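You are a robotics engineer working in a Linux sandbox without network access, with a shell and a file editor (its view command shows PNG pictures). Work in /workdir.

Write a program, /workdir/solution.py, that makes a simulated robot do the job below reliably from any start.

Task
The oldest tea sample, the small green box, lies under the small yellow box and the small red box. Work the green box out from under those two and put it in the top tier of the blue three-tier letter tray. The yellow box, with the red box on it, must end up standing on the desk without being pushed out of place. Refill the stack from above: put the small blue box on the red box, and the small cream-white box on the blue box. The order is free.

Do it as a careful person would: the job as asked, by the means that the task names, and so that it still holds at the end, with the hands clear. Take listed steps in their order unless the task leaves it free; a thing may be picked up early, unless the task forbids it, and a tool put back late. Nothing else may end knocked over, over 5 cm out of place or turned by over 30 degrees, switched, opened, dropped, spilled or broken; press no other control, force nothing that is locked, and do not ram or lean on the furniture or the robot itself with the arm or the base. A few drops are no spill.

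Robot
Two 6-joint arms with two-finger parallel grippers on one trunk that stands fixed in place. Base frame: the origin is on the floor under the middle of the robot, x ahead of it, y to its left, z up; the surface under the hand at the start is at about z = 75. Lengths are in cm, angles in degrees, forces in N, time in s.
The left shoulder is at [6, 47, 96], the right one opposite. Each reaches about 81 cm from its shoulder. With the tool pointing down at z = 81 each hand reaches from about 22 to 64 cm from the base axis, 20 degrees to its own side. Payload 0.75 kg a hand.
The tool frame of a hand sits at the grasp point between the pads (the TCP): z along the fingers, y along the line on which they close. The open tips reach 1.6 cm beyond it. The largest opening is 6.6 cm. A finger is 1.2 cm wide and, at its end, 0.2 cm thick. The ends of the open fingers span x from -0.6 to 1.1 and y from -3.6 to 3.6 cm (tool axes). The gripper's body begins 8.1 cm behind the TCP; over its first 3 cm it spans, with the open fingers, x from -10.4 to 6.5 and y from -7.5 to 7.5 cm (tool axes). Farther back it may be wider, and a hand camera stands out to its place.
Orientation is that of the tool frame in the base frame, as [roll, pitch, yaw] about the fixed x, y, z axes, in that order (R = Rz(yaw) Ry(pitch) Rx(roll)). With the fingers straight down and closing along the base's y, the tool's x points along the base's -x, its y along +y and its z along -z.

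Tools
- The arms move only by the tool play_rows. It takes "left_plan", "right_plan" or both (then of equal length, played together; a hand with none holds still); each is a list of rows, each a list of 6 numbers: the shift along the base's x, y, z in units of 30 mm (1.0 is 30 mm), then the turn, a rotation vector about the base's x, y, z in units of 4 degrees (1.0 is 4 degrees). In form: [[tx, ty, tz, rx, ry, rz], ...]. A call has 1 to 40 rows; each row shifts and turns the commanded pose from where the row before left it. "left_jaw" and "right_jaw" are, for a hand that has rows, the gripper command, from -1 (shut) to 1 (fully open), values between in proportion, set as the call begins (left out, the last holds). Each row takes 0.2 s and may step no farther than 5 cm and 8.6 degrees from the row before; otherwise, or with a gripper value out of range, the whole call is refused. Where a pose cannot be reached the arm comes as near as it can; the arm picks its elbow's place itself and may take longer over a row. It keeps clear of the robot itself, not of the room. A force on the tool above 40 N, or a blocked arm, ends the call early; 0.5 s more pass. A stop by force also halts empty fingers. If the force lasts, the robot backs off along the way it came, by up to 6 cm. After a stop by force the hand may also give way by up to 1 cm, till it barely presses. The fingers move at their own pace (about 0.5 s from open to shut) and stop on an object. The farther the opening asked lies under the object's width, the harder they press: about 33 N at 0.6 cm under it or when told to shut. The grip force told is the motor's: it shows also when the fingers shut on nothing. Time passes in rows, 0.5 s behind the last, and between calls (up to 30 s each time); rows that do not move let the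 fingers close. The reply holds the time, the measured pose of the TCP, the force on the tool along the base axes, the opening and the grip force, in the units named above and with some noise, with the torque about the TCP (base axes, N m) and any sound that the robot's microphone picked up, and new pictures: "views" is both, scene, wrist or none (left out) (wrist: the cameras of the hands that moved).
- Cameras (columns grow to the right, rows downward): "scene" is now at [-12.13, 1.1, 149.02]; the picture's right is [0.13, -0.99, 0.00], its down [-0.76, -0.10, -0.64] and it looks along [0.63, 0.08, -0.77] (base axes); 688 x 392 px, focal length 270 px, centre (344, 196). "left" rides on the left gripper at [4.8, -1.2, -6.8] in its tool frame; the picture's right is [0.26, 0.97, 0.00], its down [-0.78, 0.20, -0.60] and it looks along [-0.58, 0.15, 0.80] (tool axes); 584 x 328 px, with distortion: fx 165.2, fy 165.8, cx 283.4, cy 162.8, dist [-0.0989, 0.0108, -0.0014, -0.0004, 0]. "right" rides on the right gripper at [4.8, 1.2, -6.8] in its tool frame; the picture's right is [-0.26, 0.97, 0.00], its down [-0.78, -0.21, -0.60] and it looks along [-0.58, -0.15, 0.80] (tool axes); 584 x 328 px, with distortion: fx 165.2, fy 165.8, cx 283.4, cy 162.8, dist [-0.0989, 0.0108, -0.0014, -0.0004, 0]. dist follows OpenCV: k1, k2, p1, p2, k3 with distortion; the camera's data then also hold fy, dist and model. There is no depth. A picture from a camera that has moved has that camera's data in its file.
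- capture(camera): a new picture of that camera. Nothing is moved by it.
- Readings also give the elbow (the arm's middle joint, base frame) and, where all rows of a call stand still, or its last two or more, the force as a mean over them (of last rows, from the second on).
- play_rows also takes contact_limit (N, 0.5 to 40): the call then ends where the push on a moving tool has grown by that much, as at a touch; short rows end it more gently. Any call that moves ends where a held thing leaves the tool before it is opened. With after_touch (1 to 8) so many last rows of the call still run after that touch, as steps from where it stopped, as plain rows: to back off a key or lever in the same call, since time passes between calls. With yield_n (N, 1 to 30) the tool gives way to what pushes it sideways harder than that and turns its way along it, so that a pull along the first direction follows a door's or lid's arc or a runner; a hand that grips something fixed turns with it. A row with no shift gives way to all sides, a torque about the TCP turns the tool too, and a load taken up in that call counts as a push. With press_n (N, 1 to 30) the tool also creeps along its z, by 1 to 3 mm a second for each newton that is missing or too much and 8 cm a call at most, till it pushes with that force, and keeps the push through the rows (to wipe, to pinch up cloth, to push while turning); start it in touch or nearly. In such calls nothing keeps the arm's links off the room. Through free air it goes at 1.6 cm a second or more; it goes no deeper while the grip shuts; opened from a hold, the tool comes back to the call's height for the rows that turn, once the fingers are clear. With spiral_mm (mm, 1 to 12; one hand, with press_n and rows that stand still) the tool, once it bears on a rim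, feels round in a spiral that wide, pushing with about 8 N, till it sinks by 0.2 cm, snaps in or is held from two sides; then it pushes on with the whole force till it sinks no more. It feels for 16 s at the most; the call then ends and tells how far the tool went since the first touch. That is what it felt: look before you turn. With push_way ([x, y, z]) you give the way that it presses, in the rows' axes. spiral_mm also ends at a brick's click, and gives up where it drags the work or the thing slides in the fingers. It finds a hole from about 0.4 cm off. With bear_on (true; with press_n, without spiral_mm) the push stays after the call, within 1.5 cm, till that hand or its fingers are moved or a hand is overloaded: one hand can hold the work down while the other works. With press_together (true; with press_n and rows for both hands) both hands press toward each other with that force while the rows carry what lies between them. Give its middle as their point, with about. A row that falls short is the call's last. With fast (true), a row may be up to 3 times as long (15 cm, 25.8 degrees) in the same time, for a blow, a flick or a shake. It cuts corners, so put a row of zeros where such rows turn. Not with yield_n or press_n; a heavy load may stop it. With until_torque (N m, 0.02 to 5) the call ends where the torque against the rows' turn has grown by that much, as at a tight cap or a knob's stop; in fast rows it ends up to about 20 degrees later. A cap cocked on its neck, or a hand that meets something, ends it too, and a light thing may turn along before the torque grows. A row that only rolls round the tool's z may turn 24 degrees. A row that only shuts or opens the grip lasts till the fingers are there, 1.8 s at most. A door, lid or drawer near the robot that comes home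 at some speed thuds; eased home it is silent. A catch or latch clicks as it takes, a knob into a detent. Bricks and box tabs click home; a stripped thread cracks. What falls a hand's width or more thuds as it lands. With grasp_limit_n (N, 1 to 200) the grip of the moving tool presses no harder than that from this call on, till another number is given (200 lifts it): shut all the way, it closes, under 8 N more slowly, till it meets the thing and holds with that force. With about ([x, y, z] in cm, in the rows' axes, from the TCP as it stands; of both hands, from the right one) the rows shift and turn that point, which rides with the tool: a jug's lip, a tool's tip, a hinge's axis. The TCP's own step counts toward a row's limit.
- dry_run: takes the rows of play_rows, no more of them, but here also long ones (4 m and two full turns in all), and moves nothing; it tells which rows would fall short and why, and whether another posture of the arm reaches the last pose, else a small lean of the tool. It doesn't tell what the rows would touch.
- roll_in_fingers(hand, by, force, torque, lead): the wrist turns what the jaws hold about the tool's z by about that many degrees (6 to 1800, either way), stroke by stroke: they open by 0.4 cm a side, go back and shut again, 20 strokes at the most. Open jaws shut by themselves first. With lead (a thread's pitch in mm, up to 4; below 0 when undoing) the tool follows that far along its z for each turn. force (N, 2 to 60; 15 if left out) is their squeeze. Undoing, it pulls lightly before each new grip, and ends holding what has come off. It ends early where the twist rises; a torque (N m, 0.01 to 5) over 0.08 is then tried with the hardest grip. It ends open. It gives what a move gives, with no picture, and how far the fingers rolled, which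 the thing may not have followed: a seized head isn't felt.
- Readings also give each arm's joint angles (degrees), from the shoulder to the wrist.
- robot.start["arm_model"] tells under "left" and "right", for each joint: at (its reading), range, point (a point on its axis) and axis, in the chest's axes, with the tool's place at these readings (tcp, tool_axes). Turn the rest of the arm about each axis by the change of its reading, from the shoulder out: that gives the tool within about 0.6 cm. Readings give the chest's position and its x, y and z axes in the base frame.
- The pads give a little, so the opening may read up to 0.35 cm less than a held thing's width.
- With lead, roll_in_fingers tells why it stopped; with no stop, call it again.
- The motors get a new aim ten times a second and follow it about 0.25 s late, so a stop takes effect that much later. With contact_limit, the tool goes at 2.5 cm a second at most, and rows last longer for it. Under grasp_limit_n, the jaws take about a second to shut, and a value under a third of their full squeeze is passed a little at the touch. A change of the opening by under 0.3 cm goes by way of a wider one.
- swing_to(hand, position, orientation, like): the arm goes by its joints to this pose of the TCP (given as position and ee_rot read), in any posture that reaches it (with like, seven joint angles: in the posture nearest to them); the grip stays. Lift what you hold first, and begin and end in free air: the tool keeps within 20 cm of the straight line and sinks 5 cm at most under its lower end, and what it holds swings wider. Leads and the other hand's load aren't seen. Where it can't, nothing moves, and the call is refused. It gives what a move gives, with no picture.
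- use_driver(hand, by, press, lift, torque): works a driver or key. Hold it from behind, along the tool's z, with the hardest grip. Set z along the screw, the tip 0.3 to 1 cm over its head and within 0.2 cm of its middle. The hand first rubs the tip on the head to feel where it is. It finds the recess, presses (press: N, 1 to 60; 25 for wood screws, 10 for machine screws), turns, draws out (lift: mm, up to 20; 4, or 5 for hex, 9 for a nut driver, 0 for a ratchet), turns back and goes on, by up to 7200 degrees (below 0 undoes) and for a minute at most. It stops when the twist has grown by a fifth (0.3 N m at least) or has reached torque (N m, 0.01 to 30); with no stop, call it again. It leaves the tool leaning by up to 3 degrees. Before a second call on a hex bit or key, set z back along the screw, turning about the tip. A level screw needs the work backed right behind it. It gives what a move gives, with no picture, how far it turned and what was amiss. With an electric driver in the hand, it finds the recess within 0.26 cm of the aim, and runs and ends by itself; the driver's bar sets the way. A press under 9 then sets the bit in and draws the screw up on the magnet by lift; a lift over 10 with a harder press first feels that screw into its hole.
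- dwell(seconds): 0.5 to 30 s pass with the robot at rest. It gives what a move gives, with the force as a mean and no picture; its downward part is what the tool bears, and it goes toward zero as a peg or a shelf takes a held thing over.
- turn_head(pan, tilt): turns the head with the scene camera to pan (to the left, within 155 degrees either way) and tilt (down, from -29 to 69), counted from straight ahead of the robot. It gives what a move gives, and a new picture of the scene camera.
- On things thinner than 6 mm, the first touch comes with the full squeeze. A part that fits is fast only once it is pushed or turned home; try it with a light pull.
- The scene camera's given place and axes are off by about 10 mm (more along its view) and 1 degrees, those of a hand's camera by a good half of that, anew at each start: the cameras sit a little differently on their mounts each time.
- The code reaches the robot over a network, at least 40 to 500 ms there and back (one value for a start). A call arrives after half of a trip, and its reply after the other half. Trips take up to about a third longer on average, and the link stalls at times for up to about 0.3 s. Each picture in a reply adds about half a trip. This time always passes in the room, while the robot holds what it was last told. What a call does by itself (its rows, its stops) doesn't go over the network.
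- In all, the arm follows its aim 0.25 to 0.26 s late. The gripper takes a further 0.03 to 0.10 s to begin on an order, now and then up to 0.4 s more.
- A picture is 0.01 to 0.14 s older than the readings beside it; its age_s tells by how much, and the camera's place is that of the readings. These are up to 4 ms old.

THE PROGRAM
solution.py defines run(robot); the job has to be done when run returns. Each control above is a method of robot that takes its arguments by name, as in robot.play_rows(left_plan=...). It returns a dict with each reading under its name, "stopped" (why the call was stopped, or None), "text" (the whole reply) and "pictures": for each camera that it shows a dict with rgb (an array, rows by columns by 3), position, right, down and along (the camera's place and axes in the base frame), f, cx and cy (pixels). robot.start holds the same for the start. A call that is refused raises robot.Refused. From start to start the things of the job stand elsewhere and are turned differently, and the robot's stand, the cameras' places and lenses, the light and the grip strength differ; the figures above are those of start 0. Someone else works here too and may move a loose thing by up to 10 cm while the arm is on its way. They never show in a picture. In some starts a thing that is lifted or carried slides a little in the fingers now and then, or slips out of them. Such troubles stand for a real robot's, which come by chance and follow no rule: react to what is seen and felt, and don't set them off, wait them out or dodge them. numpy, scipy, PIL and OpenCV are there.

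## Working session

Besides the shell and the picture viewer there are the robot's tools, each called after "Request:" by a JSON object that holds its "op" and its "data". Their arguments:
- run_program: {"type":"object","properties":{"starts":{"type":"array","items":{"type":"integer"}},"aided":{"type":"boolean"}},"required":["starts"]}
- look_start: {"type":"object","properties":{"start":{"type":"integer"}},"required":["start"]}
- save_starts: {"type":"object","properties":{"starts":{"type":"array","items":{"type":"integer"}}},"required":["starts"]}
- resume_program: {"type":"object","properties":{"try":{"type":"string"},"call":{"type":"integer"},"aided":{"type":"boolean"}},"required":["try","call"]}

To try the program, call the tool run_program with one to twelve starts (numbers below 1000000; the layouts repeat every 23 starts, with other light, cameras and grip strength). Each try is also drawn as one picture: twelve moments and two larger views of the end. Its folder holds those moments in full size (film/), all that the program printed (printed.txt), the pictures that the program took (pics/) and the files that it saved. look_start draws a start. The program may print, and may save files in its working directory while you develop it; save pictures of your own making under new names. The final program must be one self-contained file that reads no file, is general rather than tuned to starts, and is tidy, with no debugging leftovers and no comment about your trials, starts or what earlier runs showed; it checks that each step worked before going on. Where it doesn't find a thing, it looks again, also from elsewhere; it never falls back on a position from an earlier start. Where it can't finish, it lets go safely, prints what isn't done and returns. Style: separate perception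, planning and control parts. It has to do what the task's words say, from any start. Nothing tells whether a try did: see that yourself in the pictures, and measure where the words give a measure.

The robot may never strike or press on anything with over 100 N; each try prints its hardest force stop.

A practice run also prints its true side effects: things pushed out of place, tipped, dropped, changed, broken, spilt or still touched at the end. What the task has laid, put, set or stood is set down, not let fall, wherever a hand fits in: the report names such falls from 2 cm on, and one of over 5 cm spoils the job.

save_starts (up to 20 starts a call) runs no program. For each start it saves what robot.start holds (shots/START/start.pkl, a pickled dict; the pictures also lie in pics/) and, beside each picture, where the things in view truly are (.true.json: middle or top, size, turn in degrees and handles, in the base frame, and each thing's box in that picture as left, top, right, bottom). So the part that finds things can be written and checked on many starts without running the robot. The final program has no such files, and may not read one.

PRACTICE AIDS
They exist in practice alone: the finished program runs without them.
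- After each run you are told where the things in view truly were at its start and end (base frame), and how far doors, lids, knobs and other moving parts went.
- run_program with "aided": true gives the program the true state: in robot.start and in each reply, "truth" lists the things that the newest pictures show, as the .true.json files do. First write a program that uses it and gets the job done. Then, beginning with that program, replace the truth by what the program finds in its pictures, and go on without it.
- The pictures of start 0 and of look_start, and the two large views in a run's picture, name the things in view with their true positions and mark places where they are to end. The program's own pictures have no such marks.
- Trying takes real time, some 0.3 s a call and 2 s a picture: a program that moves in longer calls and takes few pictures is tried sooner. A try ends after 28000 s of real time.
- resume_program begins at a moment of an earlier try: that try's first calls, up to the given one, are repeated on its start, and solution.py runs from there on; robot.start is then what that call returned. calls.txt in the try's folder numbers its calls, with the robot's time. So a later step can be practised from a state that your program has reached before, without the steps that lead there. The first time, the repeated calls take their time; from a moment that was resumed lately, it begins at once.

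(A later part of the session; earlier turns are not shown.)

View /workdir/view/crops.png

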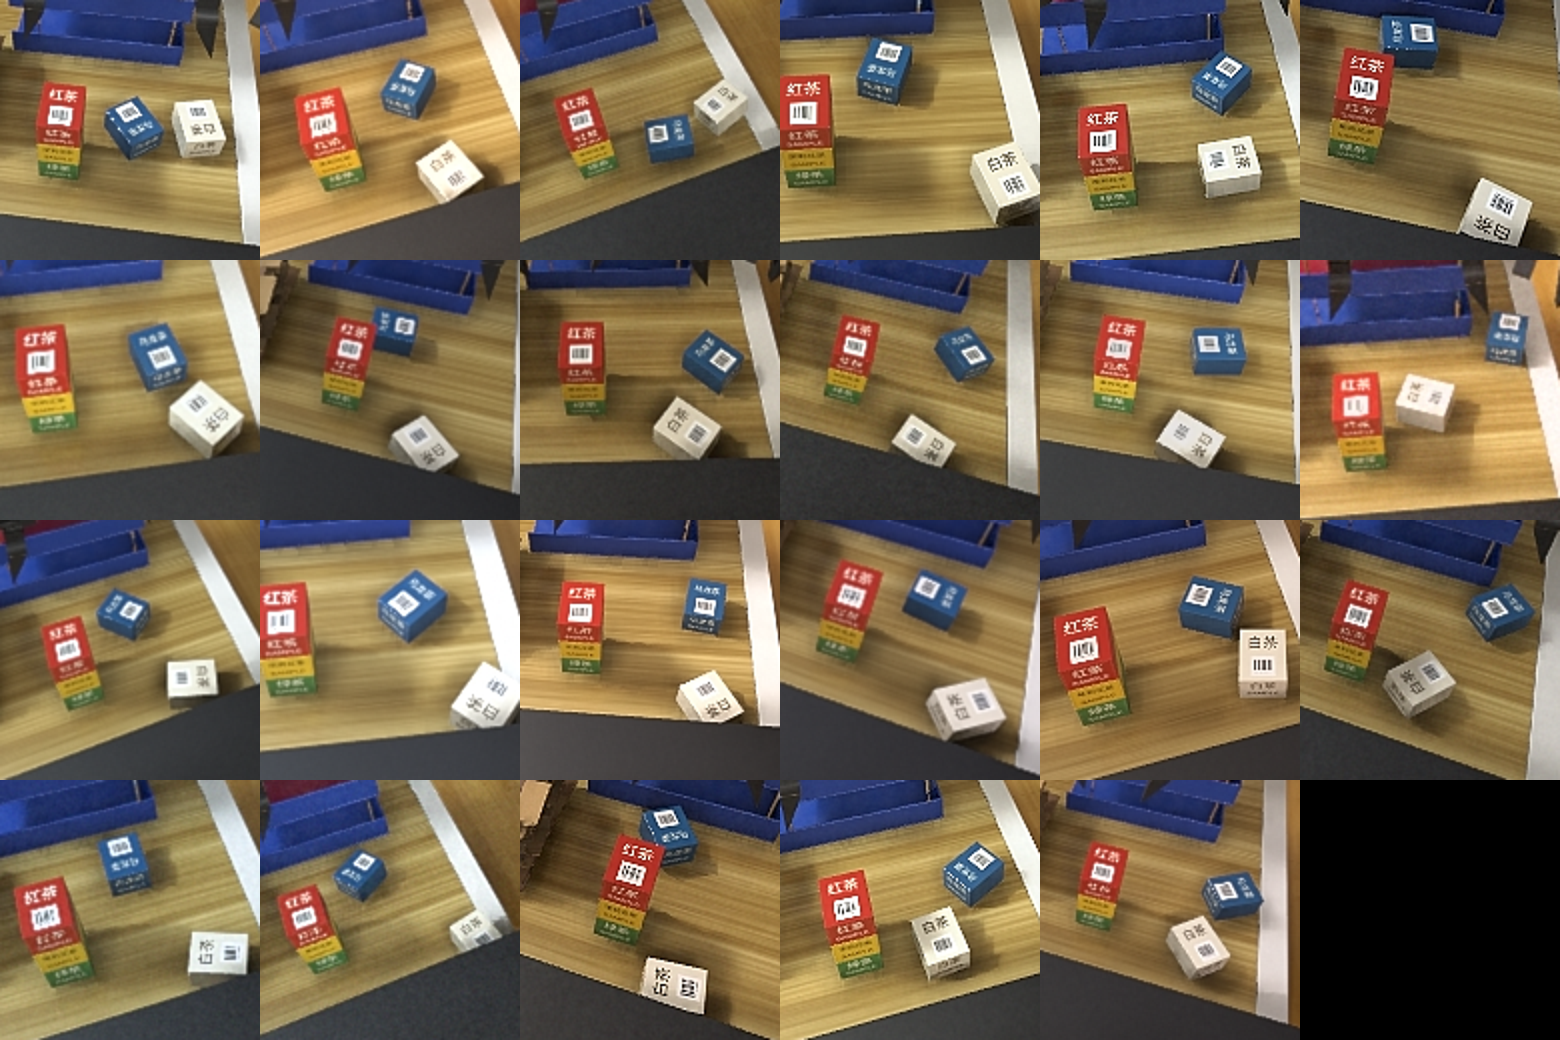

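View /workdir/view/wr.png

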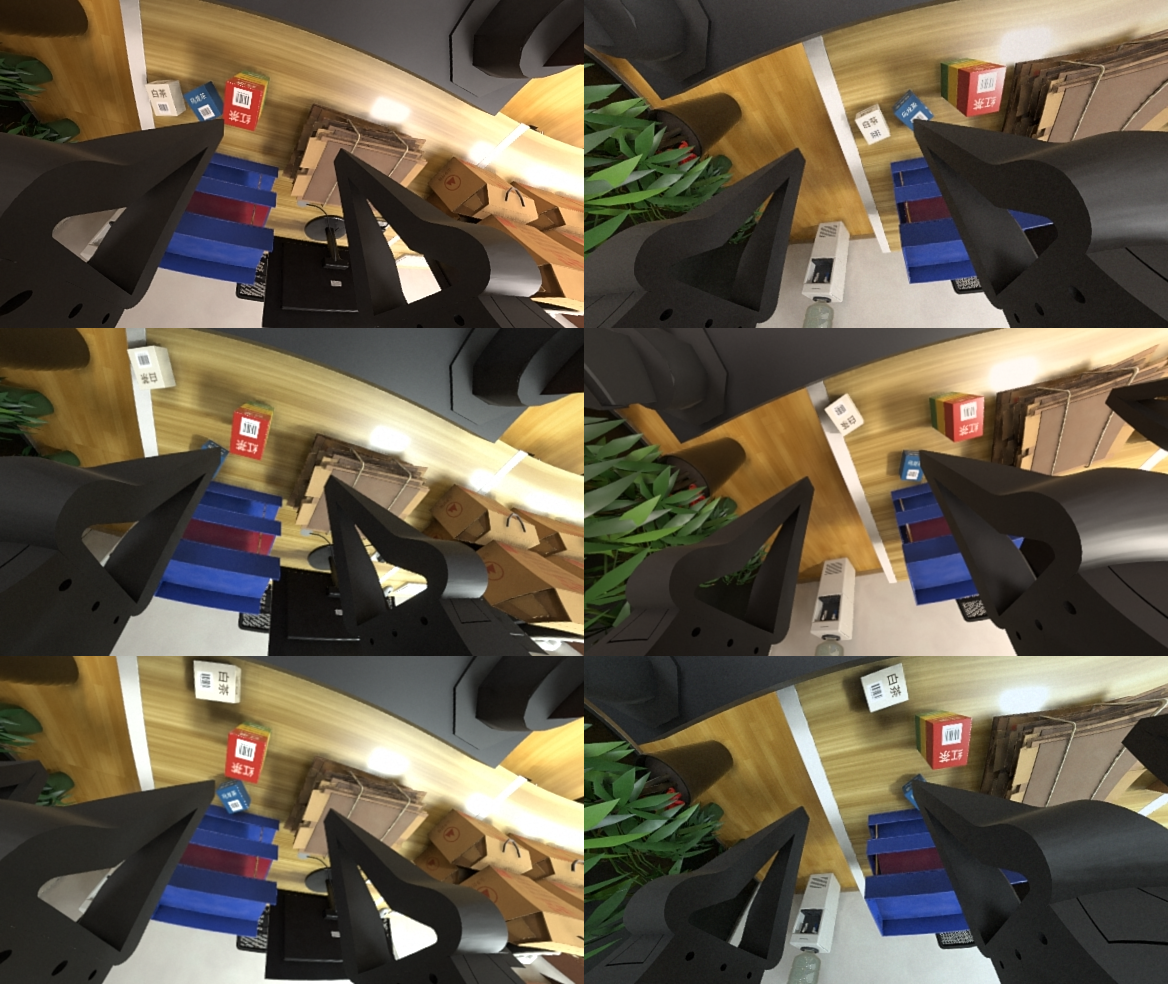

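```bash
cd /workdir; python3 -c "
import pickle, numpy as np
from scipy.spatial.transform import Rotation as Ro
np.set_printoptions(precision=3,suppress=True,linewidth=200)
for i in range(0,23,2):
    s=pickle.load(open(f'shots/{i}/start.pkl','rb'))
    for h in ['left','right']:
        R=Ro.from_euler('xyz',s[h+'_ee_rot'],degrees=True).as_matrix(); p=np.array(s[h+'_position']); c=s['pictures'][h]
        print(i,h,R.T@(c['position']-p),R.T@c['along'],R.T@c['right'],c['f'],c['fy'],c['cx'],c['cy'],c['dist'][:2],c['rgb'].shape)
    c=s['pictures']['scene']; print('   ',c['position'],c['f'],c['rgb'].shape, s['head pan, tilt'], 'dist' in c)
"
cat > solution.py <<'EOF'
import numpy as np, pickle
from scipy.spatial.transform import Rotation as Ro
np.set_printoptions(precision=2,suppress=True,linewidth=200)
LOG=[]
def pose(r,h): return np.array(r[h+'_position']), Ro.from_euler('xyz',r[h+'_ee_rot'],degrees=True).as_matrix()
def rows(p0,R0,p1,R1,v=3.0,w=6.0):
    rv=Ro.from_matrix(R1@R0.T).as_rotvec(degrees=True); d=p1-p0
    n=int(max(1,np.ceil(np.linalg.norm(d)/v),np.ceil(np.linalg.norm(rv)/w)))
    return [list(d/n/3)+list(rv/n/4)]*n
def tool(az,tilt,roll=0):
    R0=np.diag([-1.,1,-1])
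    return Ro.from_euler('z',az,degrees=True).as_matrix()@Ro.from_euler('y',-tilt,degrees=True).as_matrix()@R0@Ro.from_euler('z',roll,degrees=True).as_matrix()
def run(robot):
    r=robot.start
    cmd={h:pose(r,h) for h in ('left','right')}
    def go(h,p,R,jaw=None,views='none',tag=''):
        p=np.array(p,float)
        kw={h+'_plan':rows(*cmd[h],p,R)+[[0]*6]*2,'views':views}
        if jaw is not None: kw[h+'_jaw']=jaw
        r=robot.play_rows(**kw); cmd[h]=(p,R)
        q,Q=pose(r,h)
        print(tag,h,'t',r['time_s'],'err',q-p,Ro.from_matrix(Q@R.T).as_rotvec(degrees=True),'w',r[h+'_width'],'F',r[h+'_wrist_force'],r['stopped'],r[h+'_joint angles'])
        LOG.append((tag,r)); return r
    print([k for k in dir(robot) if not k.startswith('_')])
    r=go('left',[26,25,112],tool(0,0))
    print(r['text'])
    r=go('right',[26,-13,110],tool(0,0))
    r=go('right',[26,-13,110],tool(0,0))
    r=go('right',[26,-13,110.3],tool(0,0))
    r=go('right',[26,-13,110.6],tool(0,0))
    r=go('right',[26,-12.7,110.6],tool(0,0))
    r=go('right',[26,-12.4,110.6],tool(0,0))
    for tilt in (40,50,60):
        d=robot.dry_run(right_plan=rows(*cmd['right'],np.array([28.5,-5,95]),tool(0,tilt),10,20)+rows(np.array([28.5,-5,95]),tool(0,tilt),np.array([28.5,-5,77]),tool(0,tilt),1))
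        print(tilt,d['text']); print(d.keys())
    r=go('right',[10,-8,122],tool(0,0),views='scene')
    r=go('right',[10,-8,122],tool(90,0),views='scene')
    r=go('right',[10,-8,125],tool(90,50),views='scene')
    r=go('right',[10,-8,125],tool(90,50),jaw=-1,views='both')
    pickle.dump(LOG,open('log.pkl','wb'))
EOF
```

```text
0 left [ 4.745 -1.299 -6.749] [-0.578  0.152  0.802] [0.255 0.967 0.001] 165.2 165.8 283.4 162.8 [-0.099  0.011] (328, 584, 3)
0 right [ 4.773  1.329 -6.787] [-0.578 -0.153  0.801] [-0.256  0.967  0.   ] 165.2 165.8 283.4 162.8 [-0.099  0.011] (328, 584, 3)
    [-12.13   1.1  149.02] 270.3 (392, 688, 3) [7.3, 50.3] False
2 left [ 4.747 -1.288 -6.753] [-0.577  0.153  0.802] [ 0.255  0.967 -0.   ] 165.2 165.8 283.4 162.8 [-0.099  0.011] (328, 584, 3)
2 right [ 4.783  1.331 -6.784] [-0.576 -0.153  0.803] [-0.257  0.966 -0.001] 165.2 165.8 283.4 162.8 [-0.099  0.011] (328, 584, 3)
    [-13.17  -3.13 148.42] 242.4 (392, 688, 3) [-22.6, 54.3] False
4 left [ 4.695 -1.269 -6.739] [-0.577  0.153  0.802] [ 0.255  0.967 -0.001] 165.2 165.8 283.4 162.8 [-0.099  0.011] (328, 584, 3)
4 right [ 4.813  1.229 -6.776] [-0.577 -0.153  0.802] [-0.257  0.966 -0.001] 165.2 165.8 283.4 162.8 [-0.099  0.011] (328, 584, 3)
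    [-11.98  -0.97 149.2 ] 299.4 (392, 688, 3) [-6.4, 49.0] False
6 left [ 4.793 -1.246 -6.781] [-0.577  0.152  0.803] [0.255 0.967 0.001] 165.2 165.8 283.4 162.8 [-0.099  0.011] (328, 584, 3)
6 right [ 4.706  1.282 -6.815] [-0.576 -0.154  0.803] [-0.257  0.967  0.001] 165.2 165.8 283.4 162.8 [-0.099  0.011] (328, 584, 3)
    [-12.19  -1.29 148.97] 299.8 (392, 688, 3) [-8.7, 50.6] False
8 left [ 4.773 -1.205 -6.79 ] [-0.576  0.152  0.803] [0.256 0.967 0.001] 165.2 165.8 283.4 162.8 [-0.099  0.011] (328, 584, 3)
8 right [ 4.757  1.199 -6.78 ] [-0.577 -0.153  0.802] [-0.255  0.967  0.001] 165.2 165.8 283.4 162.8 [-0.099  0.011] (328, 584, 3)
    [-11.53  -0.16 149.79] 266.3 (392, 688, 3) [-1.1, 45.3] False
10 left [ 4.725 -1.237 -6.781] [-0.577  0.153  0.802] [0.256 0.967 0.   ] 165.2 165.8 283.4 162.8 [-0.099  0.011] (328, 584, 3)
10 right [ 4.748  1.192 -6.806] [-0.578 -0.154  0.801] [-0.255  0.967  0.001] 165.2 165.8 283.4 162.8 [-0.099  0.011] (328, 584, 3)
    [-12.73   1.55 148.37] 273.1 (392, 688, 3) [11.0, 54.6] False
12 left [ 4.723 -1.287 -6.769] [-0.577  0.153  0.802] [ 0.255  0.967 -0.001] 165.2 165.8 283.4 162.8 [-0.099  0.011] (328, 584, 3)
12 right [ 4.785  1.297 -6.791] [-0.577 -0.153  0.802] [-0.258  0.966 -0.002] 165.2 165.8 283.4 162.8 [-0.099  0.011] (328, 584, 3)
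    [-12.31  -3.19 149.48] 247.7 (392, 688, 3) [-20.8, 47.3] False
14 left [ 4.695 -1.257 -6.771] [-0.577  0.153  0.803] [ 0.255  0.967 -0.   ] 165.2 165.8 283.4 162.8 [-0.099  0.011] (328, 584, 3)
14 right [ 4.836  1.234 -6.791] [-0.577 -0.153  0.802] [-0.255  0.967  0.   ] 165.2 165.8 283.4 162.8 [-0.099  0.011] (328, 584, 3)
    [-12.85   0.65 148.11] 262.9 (392, 688, 3) [4.7, 56.6] False
16 left [ 4.755 -1.204 -6.754] [-0.578  0.152  0.802] [0.257 0.966 0.001] 165.2 165.8 283.4 162.8 [-0.099  0.011] (328, 584, 3)
16 right [ 4.745  1.209 -6.798] [-0.578 -0.152  0.802] [-0.254  0.967 -0.   ] 165.2 165.8 283.4 162.8 [-0.099  0.011] (328, 584, 3)
    [-12.08  -2.54 149.51] 318.0 (392, 688, 3) [-16.4, 47.1] False
18 left [ 4.725 -1.231 -6.756] [-0.579  0.152  0.801] [0.256 0.967 0.001] 165.2 165.8 283.4 162.8 [-0.099  0.011] (328, 584, 3)
18 right [ 4.745  1.197 -6.78 ] [-0.578 -0.154  0.801] [-0.256  0.967  0.001] 165.2 165.8 283.4 162.8 [-0.099  0.011] (328, 584, 3)
    [-13.14  -2.54 148.22] 298.6 (392, 688, 3) [-18.6, 55.8] False
20 left [ 4.785 -1.239 -6.768] [-0.578  0.153  0.802] [0.257 0.966 0.   ] 165.2 165.8 283.4 162.8 [-0.099  0.011] (328, 584, 3)
20 right [ 4.697  1.287 -6.774] [-0.578 -0.153  0.801] [-0.255  0.967 -0.   ] 165.2 165.8 283.4 162.8 [-0.099  0.011] (328, 584, 3)
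    [-13.08   2.84 148.38] 307.6 (392, 688, 3) [20.4, 54.6] False
22 left [ 4.785 -1.257 -6.81 ] [-0.579  0.151  0.801] [0.255 0.967 0.001] 165.2 165.8 283.4 162.8 [-0.099  0.011] (328, 584, 3)
22 right [ 4.683  1.271 -6.785] [-0.578 -0.155  0.801] [-0.258  0.966  0.001] 165.2 165.8 283.4 162.8 [-0.099  0.011] (328, 584, 3)
    [-12.57   2.61 148.88] 238.7 (392, 688, 3) [17.8, 51.1] False
```

Request:
{"op": "run_program", "data": {"starts": [0], "aided": true}}

```text
start 0: the program ran to its end; ended at 22 s after 14 calls; force stops 0; side effects: none; picture: runs/003_start0/film.png
truly, at the start (base frame, cm): tea sample box middle [32.0, 5.8, 77.2], turned -90.0 degrees; out-tray stack upper tier top [65.0, 2.5, 97.0], turned -90.0 degrees; tea sample box middle [37.3, -4.8, 77.2], turned 126.0 degrees; tea sample box middle [32.0, 5.8, 86.2], turned -90.0 degrees; tea sample box middle [38.6, -14.8, 77.2], turned 103.0 degrees; tea sample box middle [32.0, 5.8, 81.7], turned -90.0 degrees; tied bundle of flat boxes middle [42.5, 36.0, 82.5], turned -86.0 degrees; flat gift box middle [43.4, 34.5, 77.8], turned -94.0 degrees; flat gift box middle [42.4, 35.3, 76.2], turned -90.0 degrees; flat gift box middle [43.4, 36.1, 77.0], turned -87.0 degrees; flat gift box middle [42.5, 35.6, 75.4], turned -90.0 degrees
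truly, at the end (base frame, cm): tea sample box middle [32.0, 5.8, 77.2], turned -90.0 degrees; out-tray stack upper tier top [65.0, 2.5, 97.0], turned -90.0 degrees; tea sample box middle [37.3, -4.8, 77.2], turned 126.0 degrees; tea sample box middle [32.0, 5.8, 86.2], turned -90.0 degrees; tea sample box middle [38.6, -14.8, 77.2], turned 103.0 degrees; tied bundle of flat boxes middle [42.5, 36.0, 82.5], turned -86.0 degrees; tea sample box middle [32.0, 5.8, 81.7], turned -90.0 degrees; flat gift box middle [43.4, 34.5, 77.8], turned -94.0 degrees; flat gift box middle [43.4, 36.1, 77.0], turned -87.0 degrees; flat gift box middle [42.4, 35.3, 76.2], turned -90.0 degrees; flat gift box middle [42.5, 35.6, 75.4], turned -90.0 degrees
.32, 0.07]
left_width: 6.6
left_gripper_force: 0.1
left_joint angles: [47.8, -9.7, 0.0, 89.5, 0.0, 100.5, 47.7]
left_elbow: [6.5, 46.4, 126.61]
right_position: [25.91, -12.93, 109.81]
right_ee_rot: [-179.6, -0.4, -179.9]
right_wrist_force: [-0.9, -0.6, -0.7]
right_mean force: [-1.16, -0.67, -0.56]
right_ft_torque: [-0.03, -0.11, -0.07]
right_width: 6.6
right_gripper_force: 0.1
right_joint angles: [59.6, 8.0, 0.0, 72.6, 0.2, 100.0, 59.5]
right_elbow: [11.1, -38.3, 124.89]
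left joints allow a turn about the tool's z of: [220.0, -120.0]
chest position: [-0.01, 0.01, 96.02]
chest axes: [[1.0, 0.0, 0.0], [0.0, 1.0, 0.0], [0.0, 0.0, 1.0]]
head pan, tilt: [7.3, 50.3]
 right t 3.4 err [-0.07  0.06 -0.19] [-0.4  0.4  0.1] w 6.6 F [0.9, 3.3, 1.2] None [59.6, 8.0, 0.0, 72.6, 0.1, 100.0, 59.5]
 right t 4.8 err [-0.07  0.06 -0.19] [-0.4  0.3  0.1] w 6.6 F [2.2, 2.9, 0.9] None [59.6, 8.0, 0.0, 72.6, 0.1, 100.0, 59.5]
 right t 6.1 err [-0.05  0.04 -0.23] [-0.4  0.3  0.1] w 6.6 F [-6.1, -8.9, -9.8] None [59.6, 8.0, 0.0, 72.1, 0.1, 100.4, 59.5]
 right t 7.4 err [-0.06  0.   -0.16] [-0.3  0.2  0.1] w 6.6 F [-1.7, -3.1, -2.4] None [59.6, 8.0, 0.0, 71.4, 0.1, 101.0, 59.5]
 right t 8.9 err [ 0.   -0.14  0.18] [ 0.3 -0.1  0.1] w 6.6 F [-6.9, -13.2, -10.2] None [59.6, 8.0, 0.0, 70.7, 0.1, 101.0, 59.5]
 right t 10.2 err [-0.02 -0.18  0.25] [ 0.4 -0.2  0.2] w 6.6 F [-7.2, -13.8, -11.1] None [59.9, 8.4, 0.0, 70.1, 0.1, 101.2, 59.7]
40 every row is in reach
dict_keys(['stopped', 'text', 'every row is in reach', 'truth', 'pictures'])
50 every row is in reach
dict_keys(['stopped', 'text', 'every row is in reach', 'truth', 'pictures'])
60 right hand would fall short: row 19, 20, 21 (row 19: the arm would meet the robot's body; short by 0.6 cm and 0.0 degrees; no clear posture reaches the last pose from here; it does with the tool turned by [-5.0, 11.0, -9.0] degrees about the base axes)
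dict_keys(['stopped', 'text', 'right hand would fall short', 'truth', 'pictures'])
 right t 13.0 err [ 2.21 -0.7  -1.26] [ 0.3 -0.4  0.2] w 6.6 F [-1.8, -19.9, -19.5] None [81.0, 17.2, 0.0, 36.5, -0.4, 126.0, 80.5]
 right t 17.2 err [ 2.14 -0.45 -1.87] [-0.1  1.2 -0.2] w 6.6 F [-2.3, -15.1, -16.0] None [80.4, 17.2, 0.0, 37.8, 1.4, 125.3, -8.7]
 right t 20.2 err [ 2.2  -0.13 -2.03] [-1.2   1.11  0.99] w 6.6 F [2.6, 11.7, 11.8] None [74.3, -18.0, 0.0, 89.0, 15.0, 62.4, -17.5]
 right t 22.1 err [ 2.32 -0.17 -2.02] [-1.19  1.18  0.57] w 0.0 F [2.7, 5.5, 0.6] None [74.2, -18.0, 0.0, 89.0, 14.8, 62.3, -17.1]
```

```bash
cd /workdir; ls -R runs/003_start0 | head -40; head -c 1500 runs/003_start0/printed.txt; cat runs/003_start0/calls.txt | cut -c1-200
```

```text
runs/003_start0:
calls.txt
film
film.png
log.pkl
pics
printed.txt
solution.py

runs/003_start0/film:
00_0s.png
01_6s.png
02_6s.png
03_13s.png
04_13s.png
05_17s.png
06_17s.png
07_20s.png
08_20s.png
09_22s.png
10_22s.png
11_22s.png

runs/003_start0/pics:
000_left.json
000_left.png
000_right.json
000_right.png
000_scene.json
000_scene.png
012_scene.json
012_scene.png
013_scene.json
013_scene.png
014_scene.json
014_scene.png
015_right.json
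015_right.png
015_scene.json
015_scene.png
['Refused', 'start']
 left t 2.0 err [ 0.31 -0.37 -0.11] [ 0.2  0.2 -0. ] w 6.6 F [9.3, -12.5, 7.7] None [47.8, -9.7, 0.0, 89.5, 0.0, 100.5, 47.7]
time_s: 2.0
left_position: [26.31, 24.63, 111.89]
left_ee_rot: [179.8, -0.2, -180.0]
left_wrist_force: [9.3, -12.5, 7.7]
left_mean force: [8.76, -11.32, 6.63]
left_ft_torque: [-0.2, -0.32, 0.07]
left_width: 6.6
left_gripper_force: 0.1
left_joint angles: [47.8, -9.7, 0.0, 89.5, 0.0, 100.5, 47.7]
left_elbow: [6.5, 46.4, 126.61]
right_position: [25.91, -12.93, 109.81]
right_ee_rot: [-179.6, -0.4, -179.9]
right_wrist_force: [-0.9, -0.6, -0.7]
right_mean force: [-1.16, -0.67, -0.56]
right_ft_torque: [-0.03, -0.11, -0.07]
right_width: 6.6
right_gripper_force: 0.1
right_joint angles: [59.6, 8.0, 0.0, 72.6, 0.2, 100.0, 59.5]
right_elbow: [11.1, -38.3, 124.89]
left joints allow a turn about the tool's z of: [220.0, -120.0]
chest position: [-0.01, 0.01, 96.02]
chest axes: [[1.0, 0.0, 0.0], [0.0, 1.0, 0.0], [0.0, 0.0, 1.0]]
head pan, tilt: [7.3, 50.3]
 right t 3.4 err [-0.07  0.06 -0.19] [-0.4  0.4  0.1] w 6.6 F [0.9, 3.3, 1.2] None [59.6, 8.0, 0.0, 72.6, 0.1, 100.0, 59.5]
 right t 4.8 err [-0.07  0.06 -0.19] [-0.4  0.3  0.1] w 6.6 F [2.2, 2.9, 0.9] None [59.6, 8.0, 0.0, 72.6, 0.1, 100.0, 59.5]
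 right t 6.1 err [-0.05  0.04 -0.23] [-0.4  0.3  0.1] w 6.6 F [-6.1, -8.9, -9.8] None [59.6, 8.0, 0.0, 72.1, 0.1, 100.4, 59.5]
 right t 7.4 err [-0.06  0.   -0.16] [-0.3  0.2  0.1] w 6.6 F [-1.7, -3.1, -2.4] None [59.6, 8.0, 0.0, 71.4, 0.1, 101.0, 59.51 2.0 s play_rows
2 3.4 s play_rows
3 4.8 s play_rows
4 6.1 s play_rows
5 7.4 s play_rows
6 8.9 s play_rows
7 10.2 s play_rows
8 10.5 s dry_run
9 10.7 s dry_run
10 10.9 s dry_run
11 13.0 s play_rows
12 17.2 s play_rows
13 20.2 s play_rows
14 22.1 s play_rows
```

View /workdir/runs/003_start0/film.png

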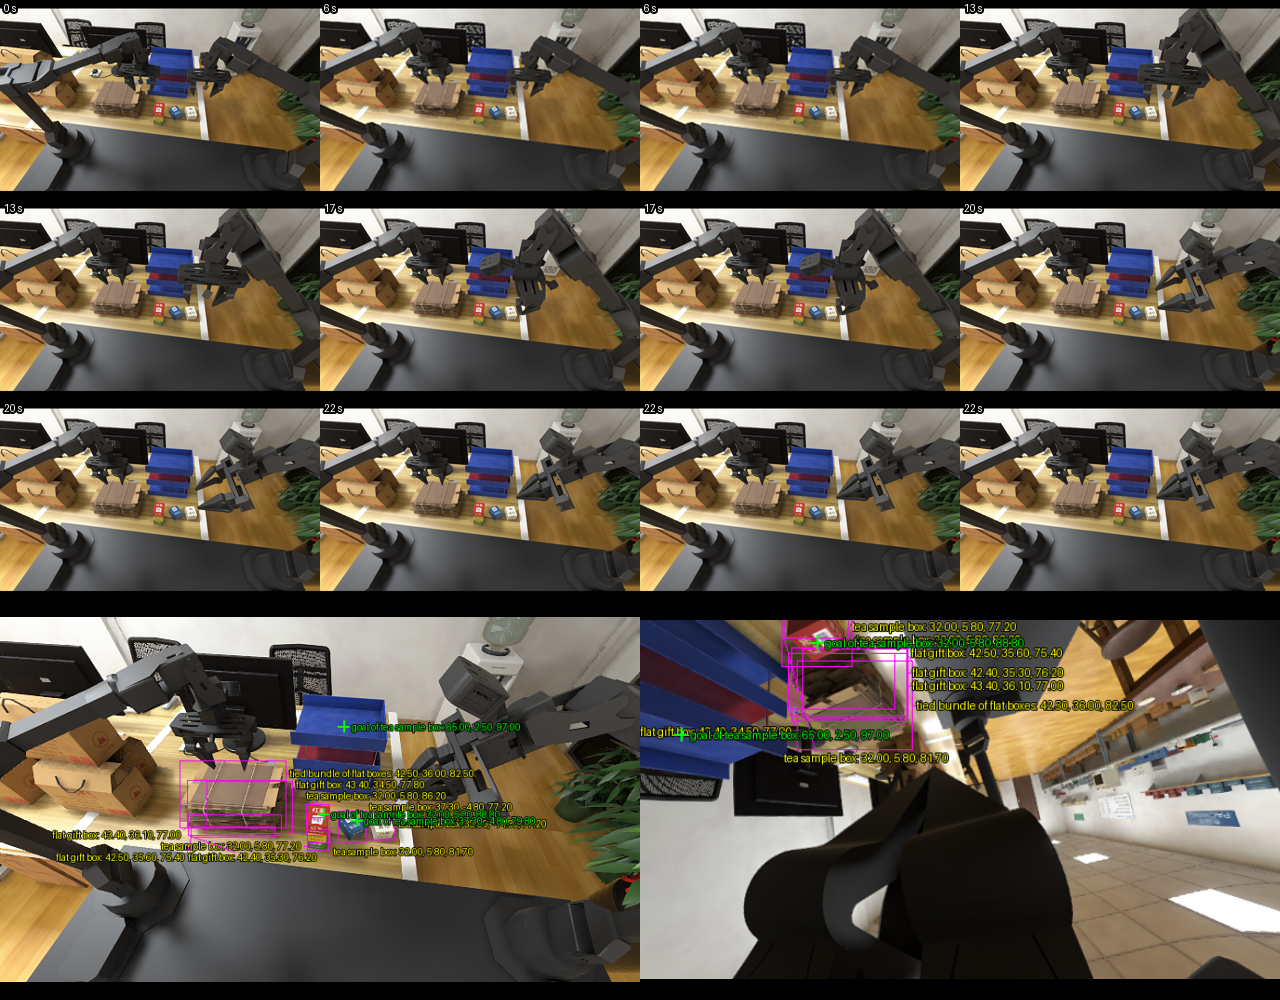

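```bash
cd /workdir; cat > devhead.py <<'EOF'
import numpy as np, pickle
from scipy.spatial.transform import Rotation as Ro
np.set_printoptions(precision=2,suppress=True,linewidth=200)
LOG=[]
def pose(r,h): return np.array(r[h+'_position']), Ro.from_euler('xyz',r[h+'_ee_rot'],degrees=True).as_matrix()
def rows(p0,R0,p1,R1,v=3.0,w=6.0):
    rv=Ro.from_matrix(R1@R0.T).as_rotvec(degrees=True); d=p1-p0
    n=int(max(1,np.ceil(np.linalg.norm(d)/v),np.ceil(np.linalg.norm(rv)/w)))
    return [list(d/n/3)+list(rv/n/4)]*n
def tool(az,tilt,roll=0):
    R0=np.diag([-1.,1,-1])
    return Ro.from_euler('z',az,degrees=True).as_matrix()@Ro.from_euler('y',-tilt,degrees=True).as_matrix()@R0@Ro.from_euler('z',roll,degrees=True).as_matrix()
class Dev:
    def __init__(s,robot):
        s.robot=robot; s.r=robot.start; s.cmd={h:pose(s.r,h) for h in ('left','right')}; LOG.append(('start',s.r))
    def go(s,h,p,R,jaw=None,views='none',tag='',still=2,quiet=False,v=3.0,**extra):
        p=np.array(p,float)
        kw={h+'_plan':rows(*s.cmd[h],p,R,v)+[[0]*6]*still,'views':views,**extra}
        if jaw is not None: kw[h+'_jaw']=jaw
        r=s.robot.play_rows(**kw); s.cmd[h]=(p,R)
        q,Q=pose(r,h)
        if not quiet: print(tag,h,'t',r['time_s'],'err',q-p,Ro.from_matrix(Q@R.T).as_rotvec(degrees=True),'w',r[h+'_width'],'F',r[h+'_wrist_force'],r['stopped'],r[h+'_joint angles'])
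        LOG.append((tag,r)); s.r=r; return r
    def save(s): pickle.dump(LOG,open('log.pkl','wb'))
EOF
cp devhead.py solution.py; cat >> solution.py <<'EOF'
def run(robot):
    d=Dev(robot)
    d.go('left',[26,35,112],tool(-30,0))
    d.go('right',[20,-5,115],tool(90,45))
    d.go('right',[8,8,128],tool(90,90))
    r=robot.turn_head(pan=0,tilt=40); print(r['text'])
    for roll in (45,0,-45,-90,-135):
        d.go('right',[8,8,128],tool(90,90,roll),views='scene',tag='open')
    d.go('right',[8,8,128],tool(90,90,-135),views='both',tag='shut',jaw=-1,still=4)
    d.go('right',[8,8,128],tool(90,90,-45),views='both',tag='shut',jaw=-1,still=4)
    d.save()
EOF
```

```text
(no output)
```

Request:
{"op": "run_program", "data": {"starts": [3], "aided": true}}

```text
start 3: the program ran to its end; ended at 30 s after 11 calls; force stops 0; side effects: none; picture: runs/004_start3/film.png
truly, at the start (base frame, cm): tea sample box middle [32.0, 5.8, 77.2], turned -90.0 degrees; out-tray stack upper tier top [65.0, 2.5, 97.0], turned -90.0 degrees; tea sample box middle [44.5, -4.5, 77.2], turned 69.0 degrees; tea sample box middle [32.0, 5.8, 86.2], turned -90.0 degrees; tea sample box middle [26.2, -18.3, 77.3], turned -75.0 degrees; tea sample box middle [32.0, 5.8, 81.7], turned -90.0 degrees; tied bundle of flat boxes middle [42.5, 36.0, 82.5], turned -86.0 degrees; flat gift box middle [43.4, 34.5, 77.8], turned -94.0 degrees; flat gift box middle [42.4, 35.3, 76.2], turned -90.0 degrees; flat gift box middle [43.4, 36.1, 77.0], turned -87.0 degrees
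truly, at the end (base frame, cm): tea sample box middle [32.0, 5.8, 77.2], turned -90.0 degrees; out-tray stack upper tier top [65.0, 2.5, 97.0], turned -90.0 degrees; tea sample box middle [44.5, -4.5, 77.2], turned 69.0 degrees; tea sample box middle [32.0, 5.8, 86.2], turned -90.0 degrees; tea sample box middle [26.2, -18.3, 77.3], turned -75.0 degrees; tied bundle of flat boxes middle [42.5, 36.0, 82.5], turned -86.0 degrees; flat gift box middle [43.4, 34.5, 77.8], turned -94.0 degrees; flat gift box middle [43.4, 36.1, 77.0], turned -87.0 degrees; flat gift box middle [42.4, 35.3, 76.2], turned -90.0 degrees; flat gift box middle [42.5, 35.6, 75.4], turned -90.0 degrees; tea sample box middle [32.0, 5.8, 81.7], turned -90.0 degrees
 left t 2.8 err [ 0.34 -0.12  0.31] [-0.67  0.85  0.  ] w 6.6 F [9.8, -6.7, 9.8] None [29.9, -21.6, 0.0, 99.7, 1.0, 102.5, 0.1]
 right t 7.1 err [ 0.02  0.15 -0.6 ] [-1.19  1.65  0.71] w 6.6 F [7.0, 12.4, 7.2] None [62.7, -7.5, 0.0, 93.2, 24.2, 57.0, -33.8]
 right t 9.7 err [ 0.09 -0.16 -0.28] [-0.7  -0.06  1.2 ] w 6.6 F [-2.8, -13.3, -1.1] None [85.9, -1.8, 0.0, 88.3, 51.4, 6.8, -51.4]
time_s: 10.8
left_position: [26.27, 34.98, 112.24]
left_ee_rot: [-179.0, -0.6, 150.1]
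left_wrist_force: [5.8, -4.6, 3.6]
left_ft_torque: [-0.04, 0.01, 0.0]
left_width: 6.6
left_gripper_force: 0.1
left_joint angles: [29.9, -21.8, 0.0, 99.9, 1.0, 102.5, 0.1]
left_elbow: [1.09, 49.8, 126.11]
right_position: [8.09, 7.84, 127.76]
right_ee_rot: [-175.7, 89.3, -84.5]
right_wrist_force: [-2.6, -11.2, -1.7]
right_ft_torque: [-0.28, -0.02, 0.33]
right_width: 6.6
right_gripper_force: 0.0
right_joint angles: [85.9, -1.8, 0.0, 88.3, 51.4, 6.8, -51.4]
right_elbow: [6.42, -41.99, 126.2]
chest position: [0.01, 0.02, 96.02]
chest axes: [[1.0, 0.0, 0.0], [0.0, 1.0, 0.0], [0.0, 0.0, 1.0]]
head pan, tilt: [0.1, 40.0]
open right t 13.4 err [-0.06 -0.12  0.09] [ 0.35 -0.3   0.45] w 6.6 F [2.6, -0.2, 3.0] None [86.5, -1.7, 0.0, 88.3, 52.0, 5.1, -7.2]
open right t 16.0 err [-0.29 -0.06 -0.17] [-0.46  0.19  1.3 ] w 6.6 F [-3.6, -9.6, -1.2] None [86.5, -1.7, 0.0, 88.2, 50.4, 6.2, -50.1]
open right t 18.6 err [-0.09 -0.1  -0.26] [-1.27  0.1   0.97] w 6.6 F [-4.9, -10.7, -4.7] None [86.4, -1.7, 0.0, 87.8, 41.3, 6.9, -86.1]
open right t 21.2 err [-0.08 -0.1  -0.21] [-1.9   0.39  0.71] w 6.6 F [-1.0, -9.8, -1.8] None [86.5, -1.6, 0.0, 87.2, 33.7, 7.6, -123.3]
open right t 23.8 err [-0.11 -0.07 -0.31] [-2.27  0.26 -0.36] w 6.6 F [0.9, -1.6, 1.5] None [87.2, -1.6, 0.0, 87.2, 20.4, 7.1, -155.2]
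shut right t 25.8 err [-0.07 -0.05 -0.33] [-2.32 -0.34 -0.54] w 0.0 F [0.1, -6.0, -3.2] None [87.2, -1.6, 0.0, 87.1, 18.4, 7.1, -153.7]
shut right t 30.3 err [-0.24 -0.04  0.07] [-1.07 -0.6   1.26] w 0.0 F [1.1, 0.6, 3.8] None [86.4, -1.5, 0.0, 87.1, 40.9, 7.3, -86.5]
```

```bash
cd /workdir; cat > shape.py <<'EOF'
import pickle, numpy as np, cv2
from scipy.spatial.transform import Rotation as Ro
L=pickle.load(open('runs/004_start3/log.pkl','rb'))
out=[]
for tag,r in L:
    if tag not in('open','shut'): continue
    c=r['pictures']['scene']; p=np.array(r['right_position']); R=Ro.from_euler('xyz',r['right_ee_rot'],degrees=True).as_matrix()
    v=R.T@(c['position']-p)
    print(tag,v.round(1))
    ax=0 if abs(v[1])>abs(v[0]) else 1
    if min(abs(v[0]),abs(v[1]))>10: continue
    S=25
    Z,U=np.meshgrid(np.arange(3,-21,-1/S),np.arange(-12,9,1/S))
    P=np.zeros(Z.shape+(3,)); P[...,2]=Z; P[...,ax]=U
    W=P@R.T+p-c['position']
    d=W@c['along']; mx=(W@c['right'])/d*c['f']+c['cx']; my=(W@c['down'])/d*c['f']+c['cy']
    im=cv2.remap(c['rgb'],mx.astype('f4'),my.astype('f4'),cv2.INTER_CUBIC)
    im=(255*(im/255.)**0.6).astype('u1').copy()
    for z in range(2,-21,-2):
        cv2.line(im,((3-z)*S,0),((3-z)*S,im.shape[0]),(255,0,0) if z==0 else (255,255,0),1); cv2.putText(im,str(z),((3-z)*S+2,12),0,0.4,(255,0,0))
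    for u in range(-12,9,2):
        cv2.line(im,(0,(u+12)*S),(im.shape[1],(u+12)*S),(255,0,0) if u==0 else (255,255,0),1); cv2.putText(im,'xy'[ax]+str(u),(0,(u+12)*S-2),0,0.4,(255,0,0))
    out.append(im)
print(len(out))
while len(out)%2: out.append(out[0]*0)
cv2.imwrite('view/shape.png',np.vstack([np.hstack(out[i:i+2]) for i in range(0,len(out),2)])[...,::-1])
EOF
python3 shape.py
```

```text
open [-2.7 29.5 -7.6]
open [-22.7  19.   -7.7]
open [-29.6  -2.5  -8.1]
open [-19.2 -22.5  -8.4]
open [  2.5 -29.4  -8.9]
shut [  2.8 -29.4  -9. ]
shut [-29.3  -2.8  -8. ]
5
```

View /workdir/view/shape.png

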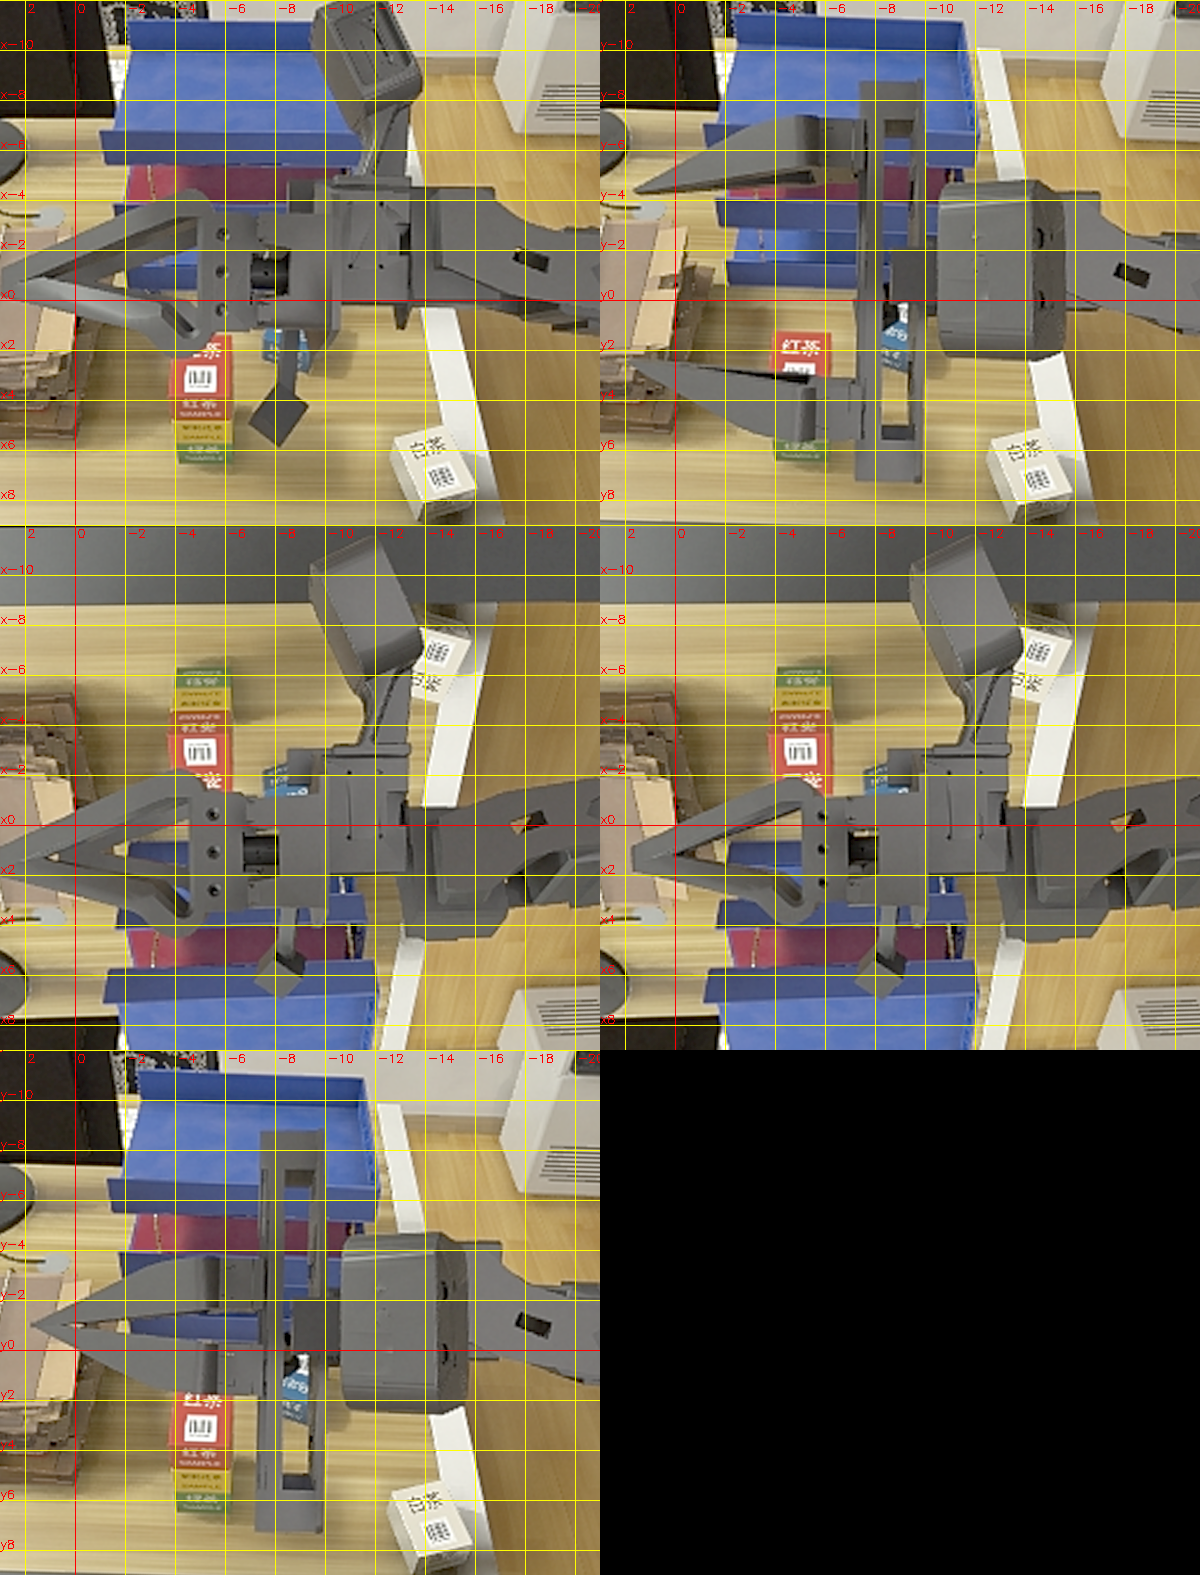

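```bash
cd /workdir; cat > truecam.py <<'EOF'
import pickle, json, numpy as np, cv2
from scipy.spatial.transform import Rotation as Ro
from scipy.optimize import least_squares
np.set_printoptions(precision=2,suppress=True,linewidth=200)
SG=np.array([[a,b,c] for a in(-1,1) for b in(-1,1) for c in(-1,1)])/2
def campose(c): return np.array(c['position'],float), Ro.from_matrix(np.array([c['right'],c['down'],c['along']]).T).as_matrix()
def proj(c,p,R,X):
    Y=(X-p)@R; x=Y[:,0]/Y[:,2]; y=Y[:,1]/Y[:,2]
    if 'dist' in c:
        k1,k2,p1,p2,k3=c['dist']; r2=x*x+y*y; g=1+k1*r2+k2*r2*r2
        x,y=x*g+2*p1*x*y+p2*(r2+2*x*x),y*g+p1*(r2+2*y*y)+2*p2*x*y
    return np.c_[x*c['f']+c['cx'],y*c.get('fy',c['f'])+c['cy']],Y[:,2]
def corners(t): return (SG*t['size'])@Ro.from_euler('z',t['yaw'],degrees=True).as_matrix().T+t['centre']
def fit(c,things,off=0.0):
    p0,R0=campose(c); H,W=c['rgb'].shape[:2]
    T=[t for t in things if 'box' in t and 'centre' in t and t.get('tilt',0)==0]
    T=[t for t in T if proj(c,p0,R0,corners(t))[1].min()>3]
    def res(x):
        p=p0+x[:3]; R=Ro.from_rotvec(x[3:],degrees=True).as_matrix()@R0; o=[]
        for t in T:
            uv,z=proj(c,p,R,corners(t)); b=np.r_[uv.min(0),uv.max(0)]+off
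            e=b-np.array(t['box']); tb=np.array(t['box'])
            ok=(tb>0)&(tb<np.array([W,H,W,H])-1)
            o.append(e*ok*(1 if t['name'].startswith('tea') else 0.3))
        return np.r_[np.concatenate(o),x[:3]*0.05,x[3:]*0.01]
    s=least_squares(res,np.zeros(6),loss='soft_l1',f_scale=0.5)
    return s.x,s.fun[:-6],len(T)
if __name__=='__main__':
    for i in range(8):
        s=pickle.load(open(f'shots/{i}/start.pkl','rb'))
        for cam in ('scene','left','right'):
            th=json.load(open(f'shots/{i}/pics/000_{cam}.true.json'))['things']
            x,r,n=fit(s['pictures'][cam],th)
            print(i,cam,n,x,'rms',r.std().round(2),r.reshape(-1,4).mean(0))
EOF
python3 truecam.py
```

```text
0 scene 10 [-3.43 -1.99 -3.04  0.96 -3.38 -0.65] rms 3.16 [-0.51 -3.42  0.72  0.49]
0 left 10 [-2.81 -3.01  0.48  2.43 -4.23  0.14] rms 3.87 [-1.17 -1.23  0.43  2.53]
0 right 10 [-5.11 -4.19 -3.96  6.2  -8.9   0.39] rms 3.57 [-0.83 -0.35  0.39  1.71]
1 scene 9 [ 0.2  -0.98  0.36  1.16  0.23 -0.32] rms 2.02 [-1.41 -1.4   0.32  1.02]
1 left 9 [-3.05 -1.01  2.72 -1.9  -1.04 -2.8 ] rms 8.09 [-1.83 -1.6   1.03  7.47]
1 right 9 [-4.02 -7.57 -4.58 12.31 -3.38  0.32] rms 5.13 [ 0.64 -0.62  3.31  0.16]
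2 scene 10 [-4.8   0.69 -0.92 -0.32 -2.79  0.1 ] rms 3.56 [-1.43 -3.19  0.69  0.56]
2 left 10 [-1.53 -1.6  -0.6   4.84 -3.98 -5.05] rms 9.12 [-1.61 -1.01  1.25  8.38]
2 right 10 [  0.85 -10.84  -5.47  13.08  -2.43   4.42] rms 6.23 [-2.   -0.69  4.37 -1.22]
3 scene 8 [-1.12 -0.15  0.14 -0.71 -0.05 -0.49] rms 3.16 [-0.82 -3.65  0.24  0.16]
3 left 8 [-2.74 -2.16  2.11  1.79 -2.11 -0.39] rms 3.44 [-0.73 -0.76  1.14  1.6 ]
3 right 8 [-3.98 -2.98 -2.35  6.69 -2.24 -3.65] rms 3.42 [ 0.31 -0.09  0.25  1.98]
4 scene 9 [ 1.23 -2.68  2.26  1.67  0.35  0.55] rms 1.88 [-1.04 -1.35  0.07  0.42]
4 left 8 [-1.39 -0.33  2.17  1.69  3.42 -3.6 ] rms 8.42 [-0.97 -0.74  1.18  8.16]
4 right 9 [-4.01 -4.77 -4.31 11.18 -5.29  0.63] rms 3.45 [ 0.12 -0.7   0.98 -0.19]
5 scene 10 [-1.84 -1.85  0.24  3.39 -0.65 -1.18] rms 6.38 [-0.49 -7.9   0.85  1.69]
5 left 10 [-0.28 -2.85 -0.03  4.04 -0.9   2.21] rms 6.29 [-3.19 -0.4   1.03  3.31]
5 right 5 [ 64.67 -34.92   0.24   6.52  41.25  20.41] rms 10.42 [ 0.09 -5.32  0.03 -3.32]
6 scene 10 [-0.75 -1.65 -0.96  0.57 -1.58  0.61] rms 2.57 [-0.96 -2.51  0.21  0.66]
6 left 10 [-3.33 -1.84 -0.25  3.1  -5.17  0.19] rms 8.3 [-1.47 -1.2   0.66  6.91]
6 right 10 [-4.3  -5.13 -3.39  9.84 -4.35 -0.65] rms 3.44 [ 0.67 -0.04  1.7  -0.83]
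7 scene 9 [-2.96 -2.46  1.99  3.07 -0.52 -1.18] rms 4.93 [-0.51 -5.75  1.11  1.16]
7 left 9 [-1.43 -2.59 -0.23  0.82  0.65 -0.03] rms 3.36 [-0.87 -0.58  0.81  2.01]
7 right 9 [-2.22 -2.88 -1.04  5.32  1.32 -1.45] rms 4.41 [ 0.18 -0.27  1.53  3.13]
```

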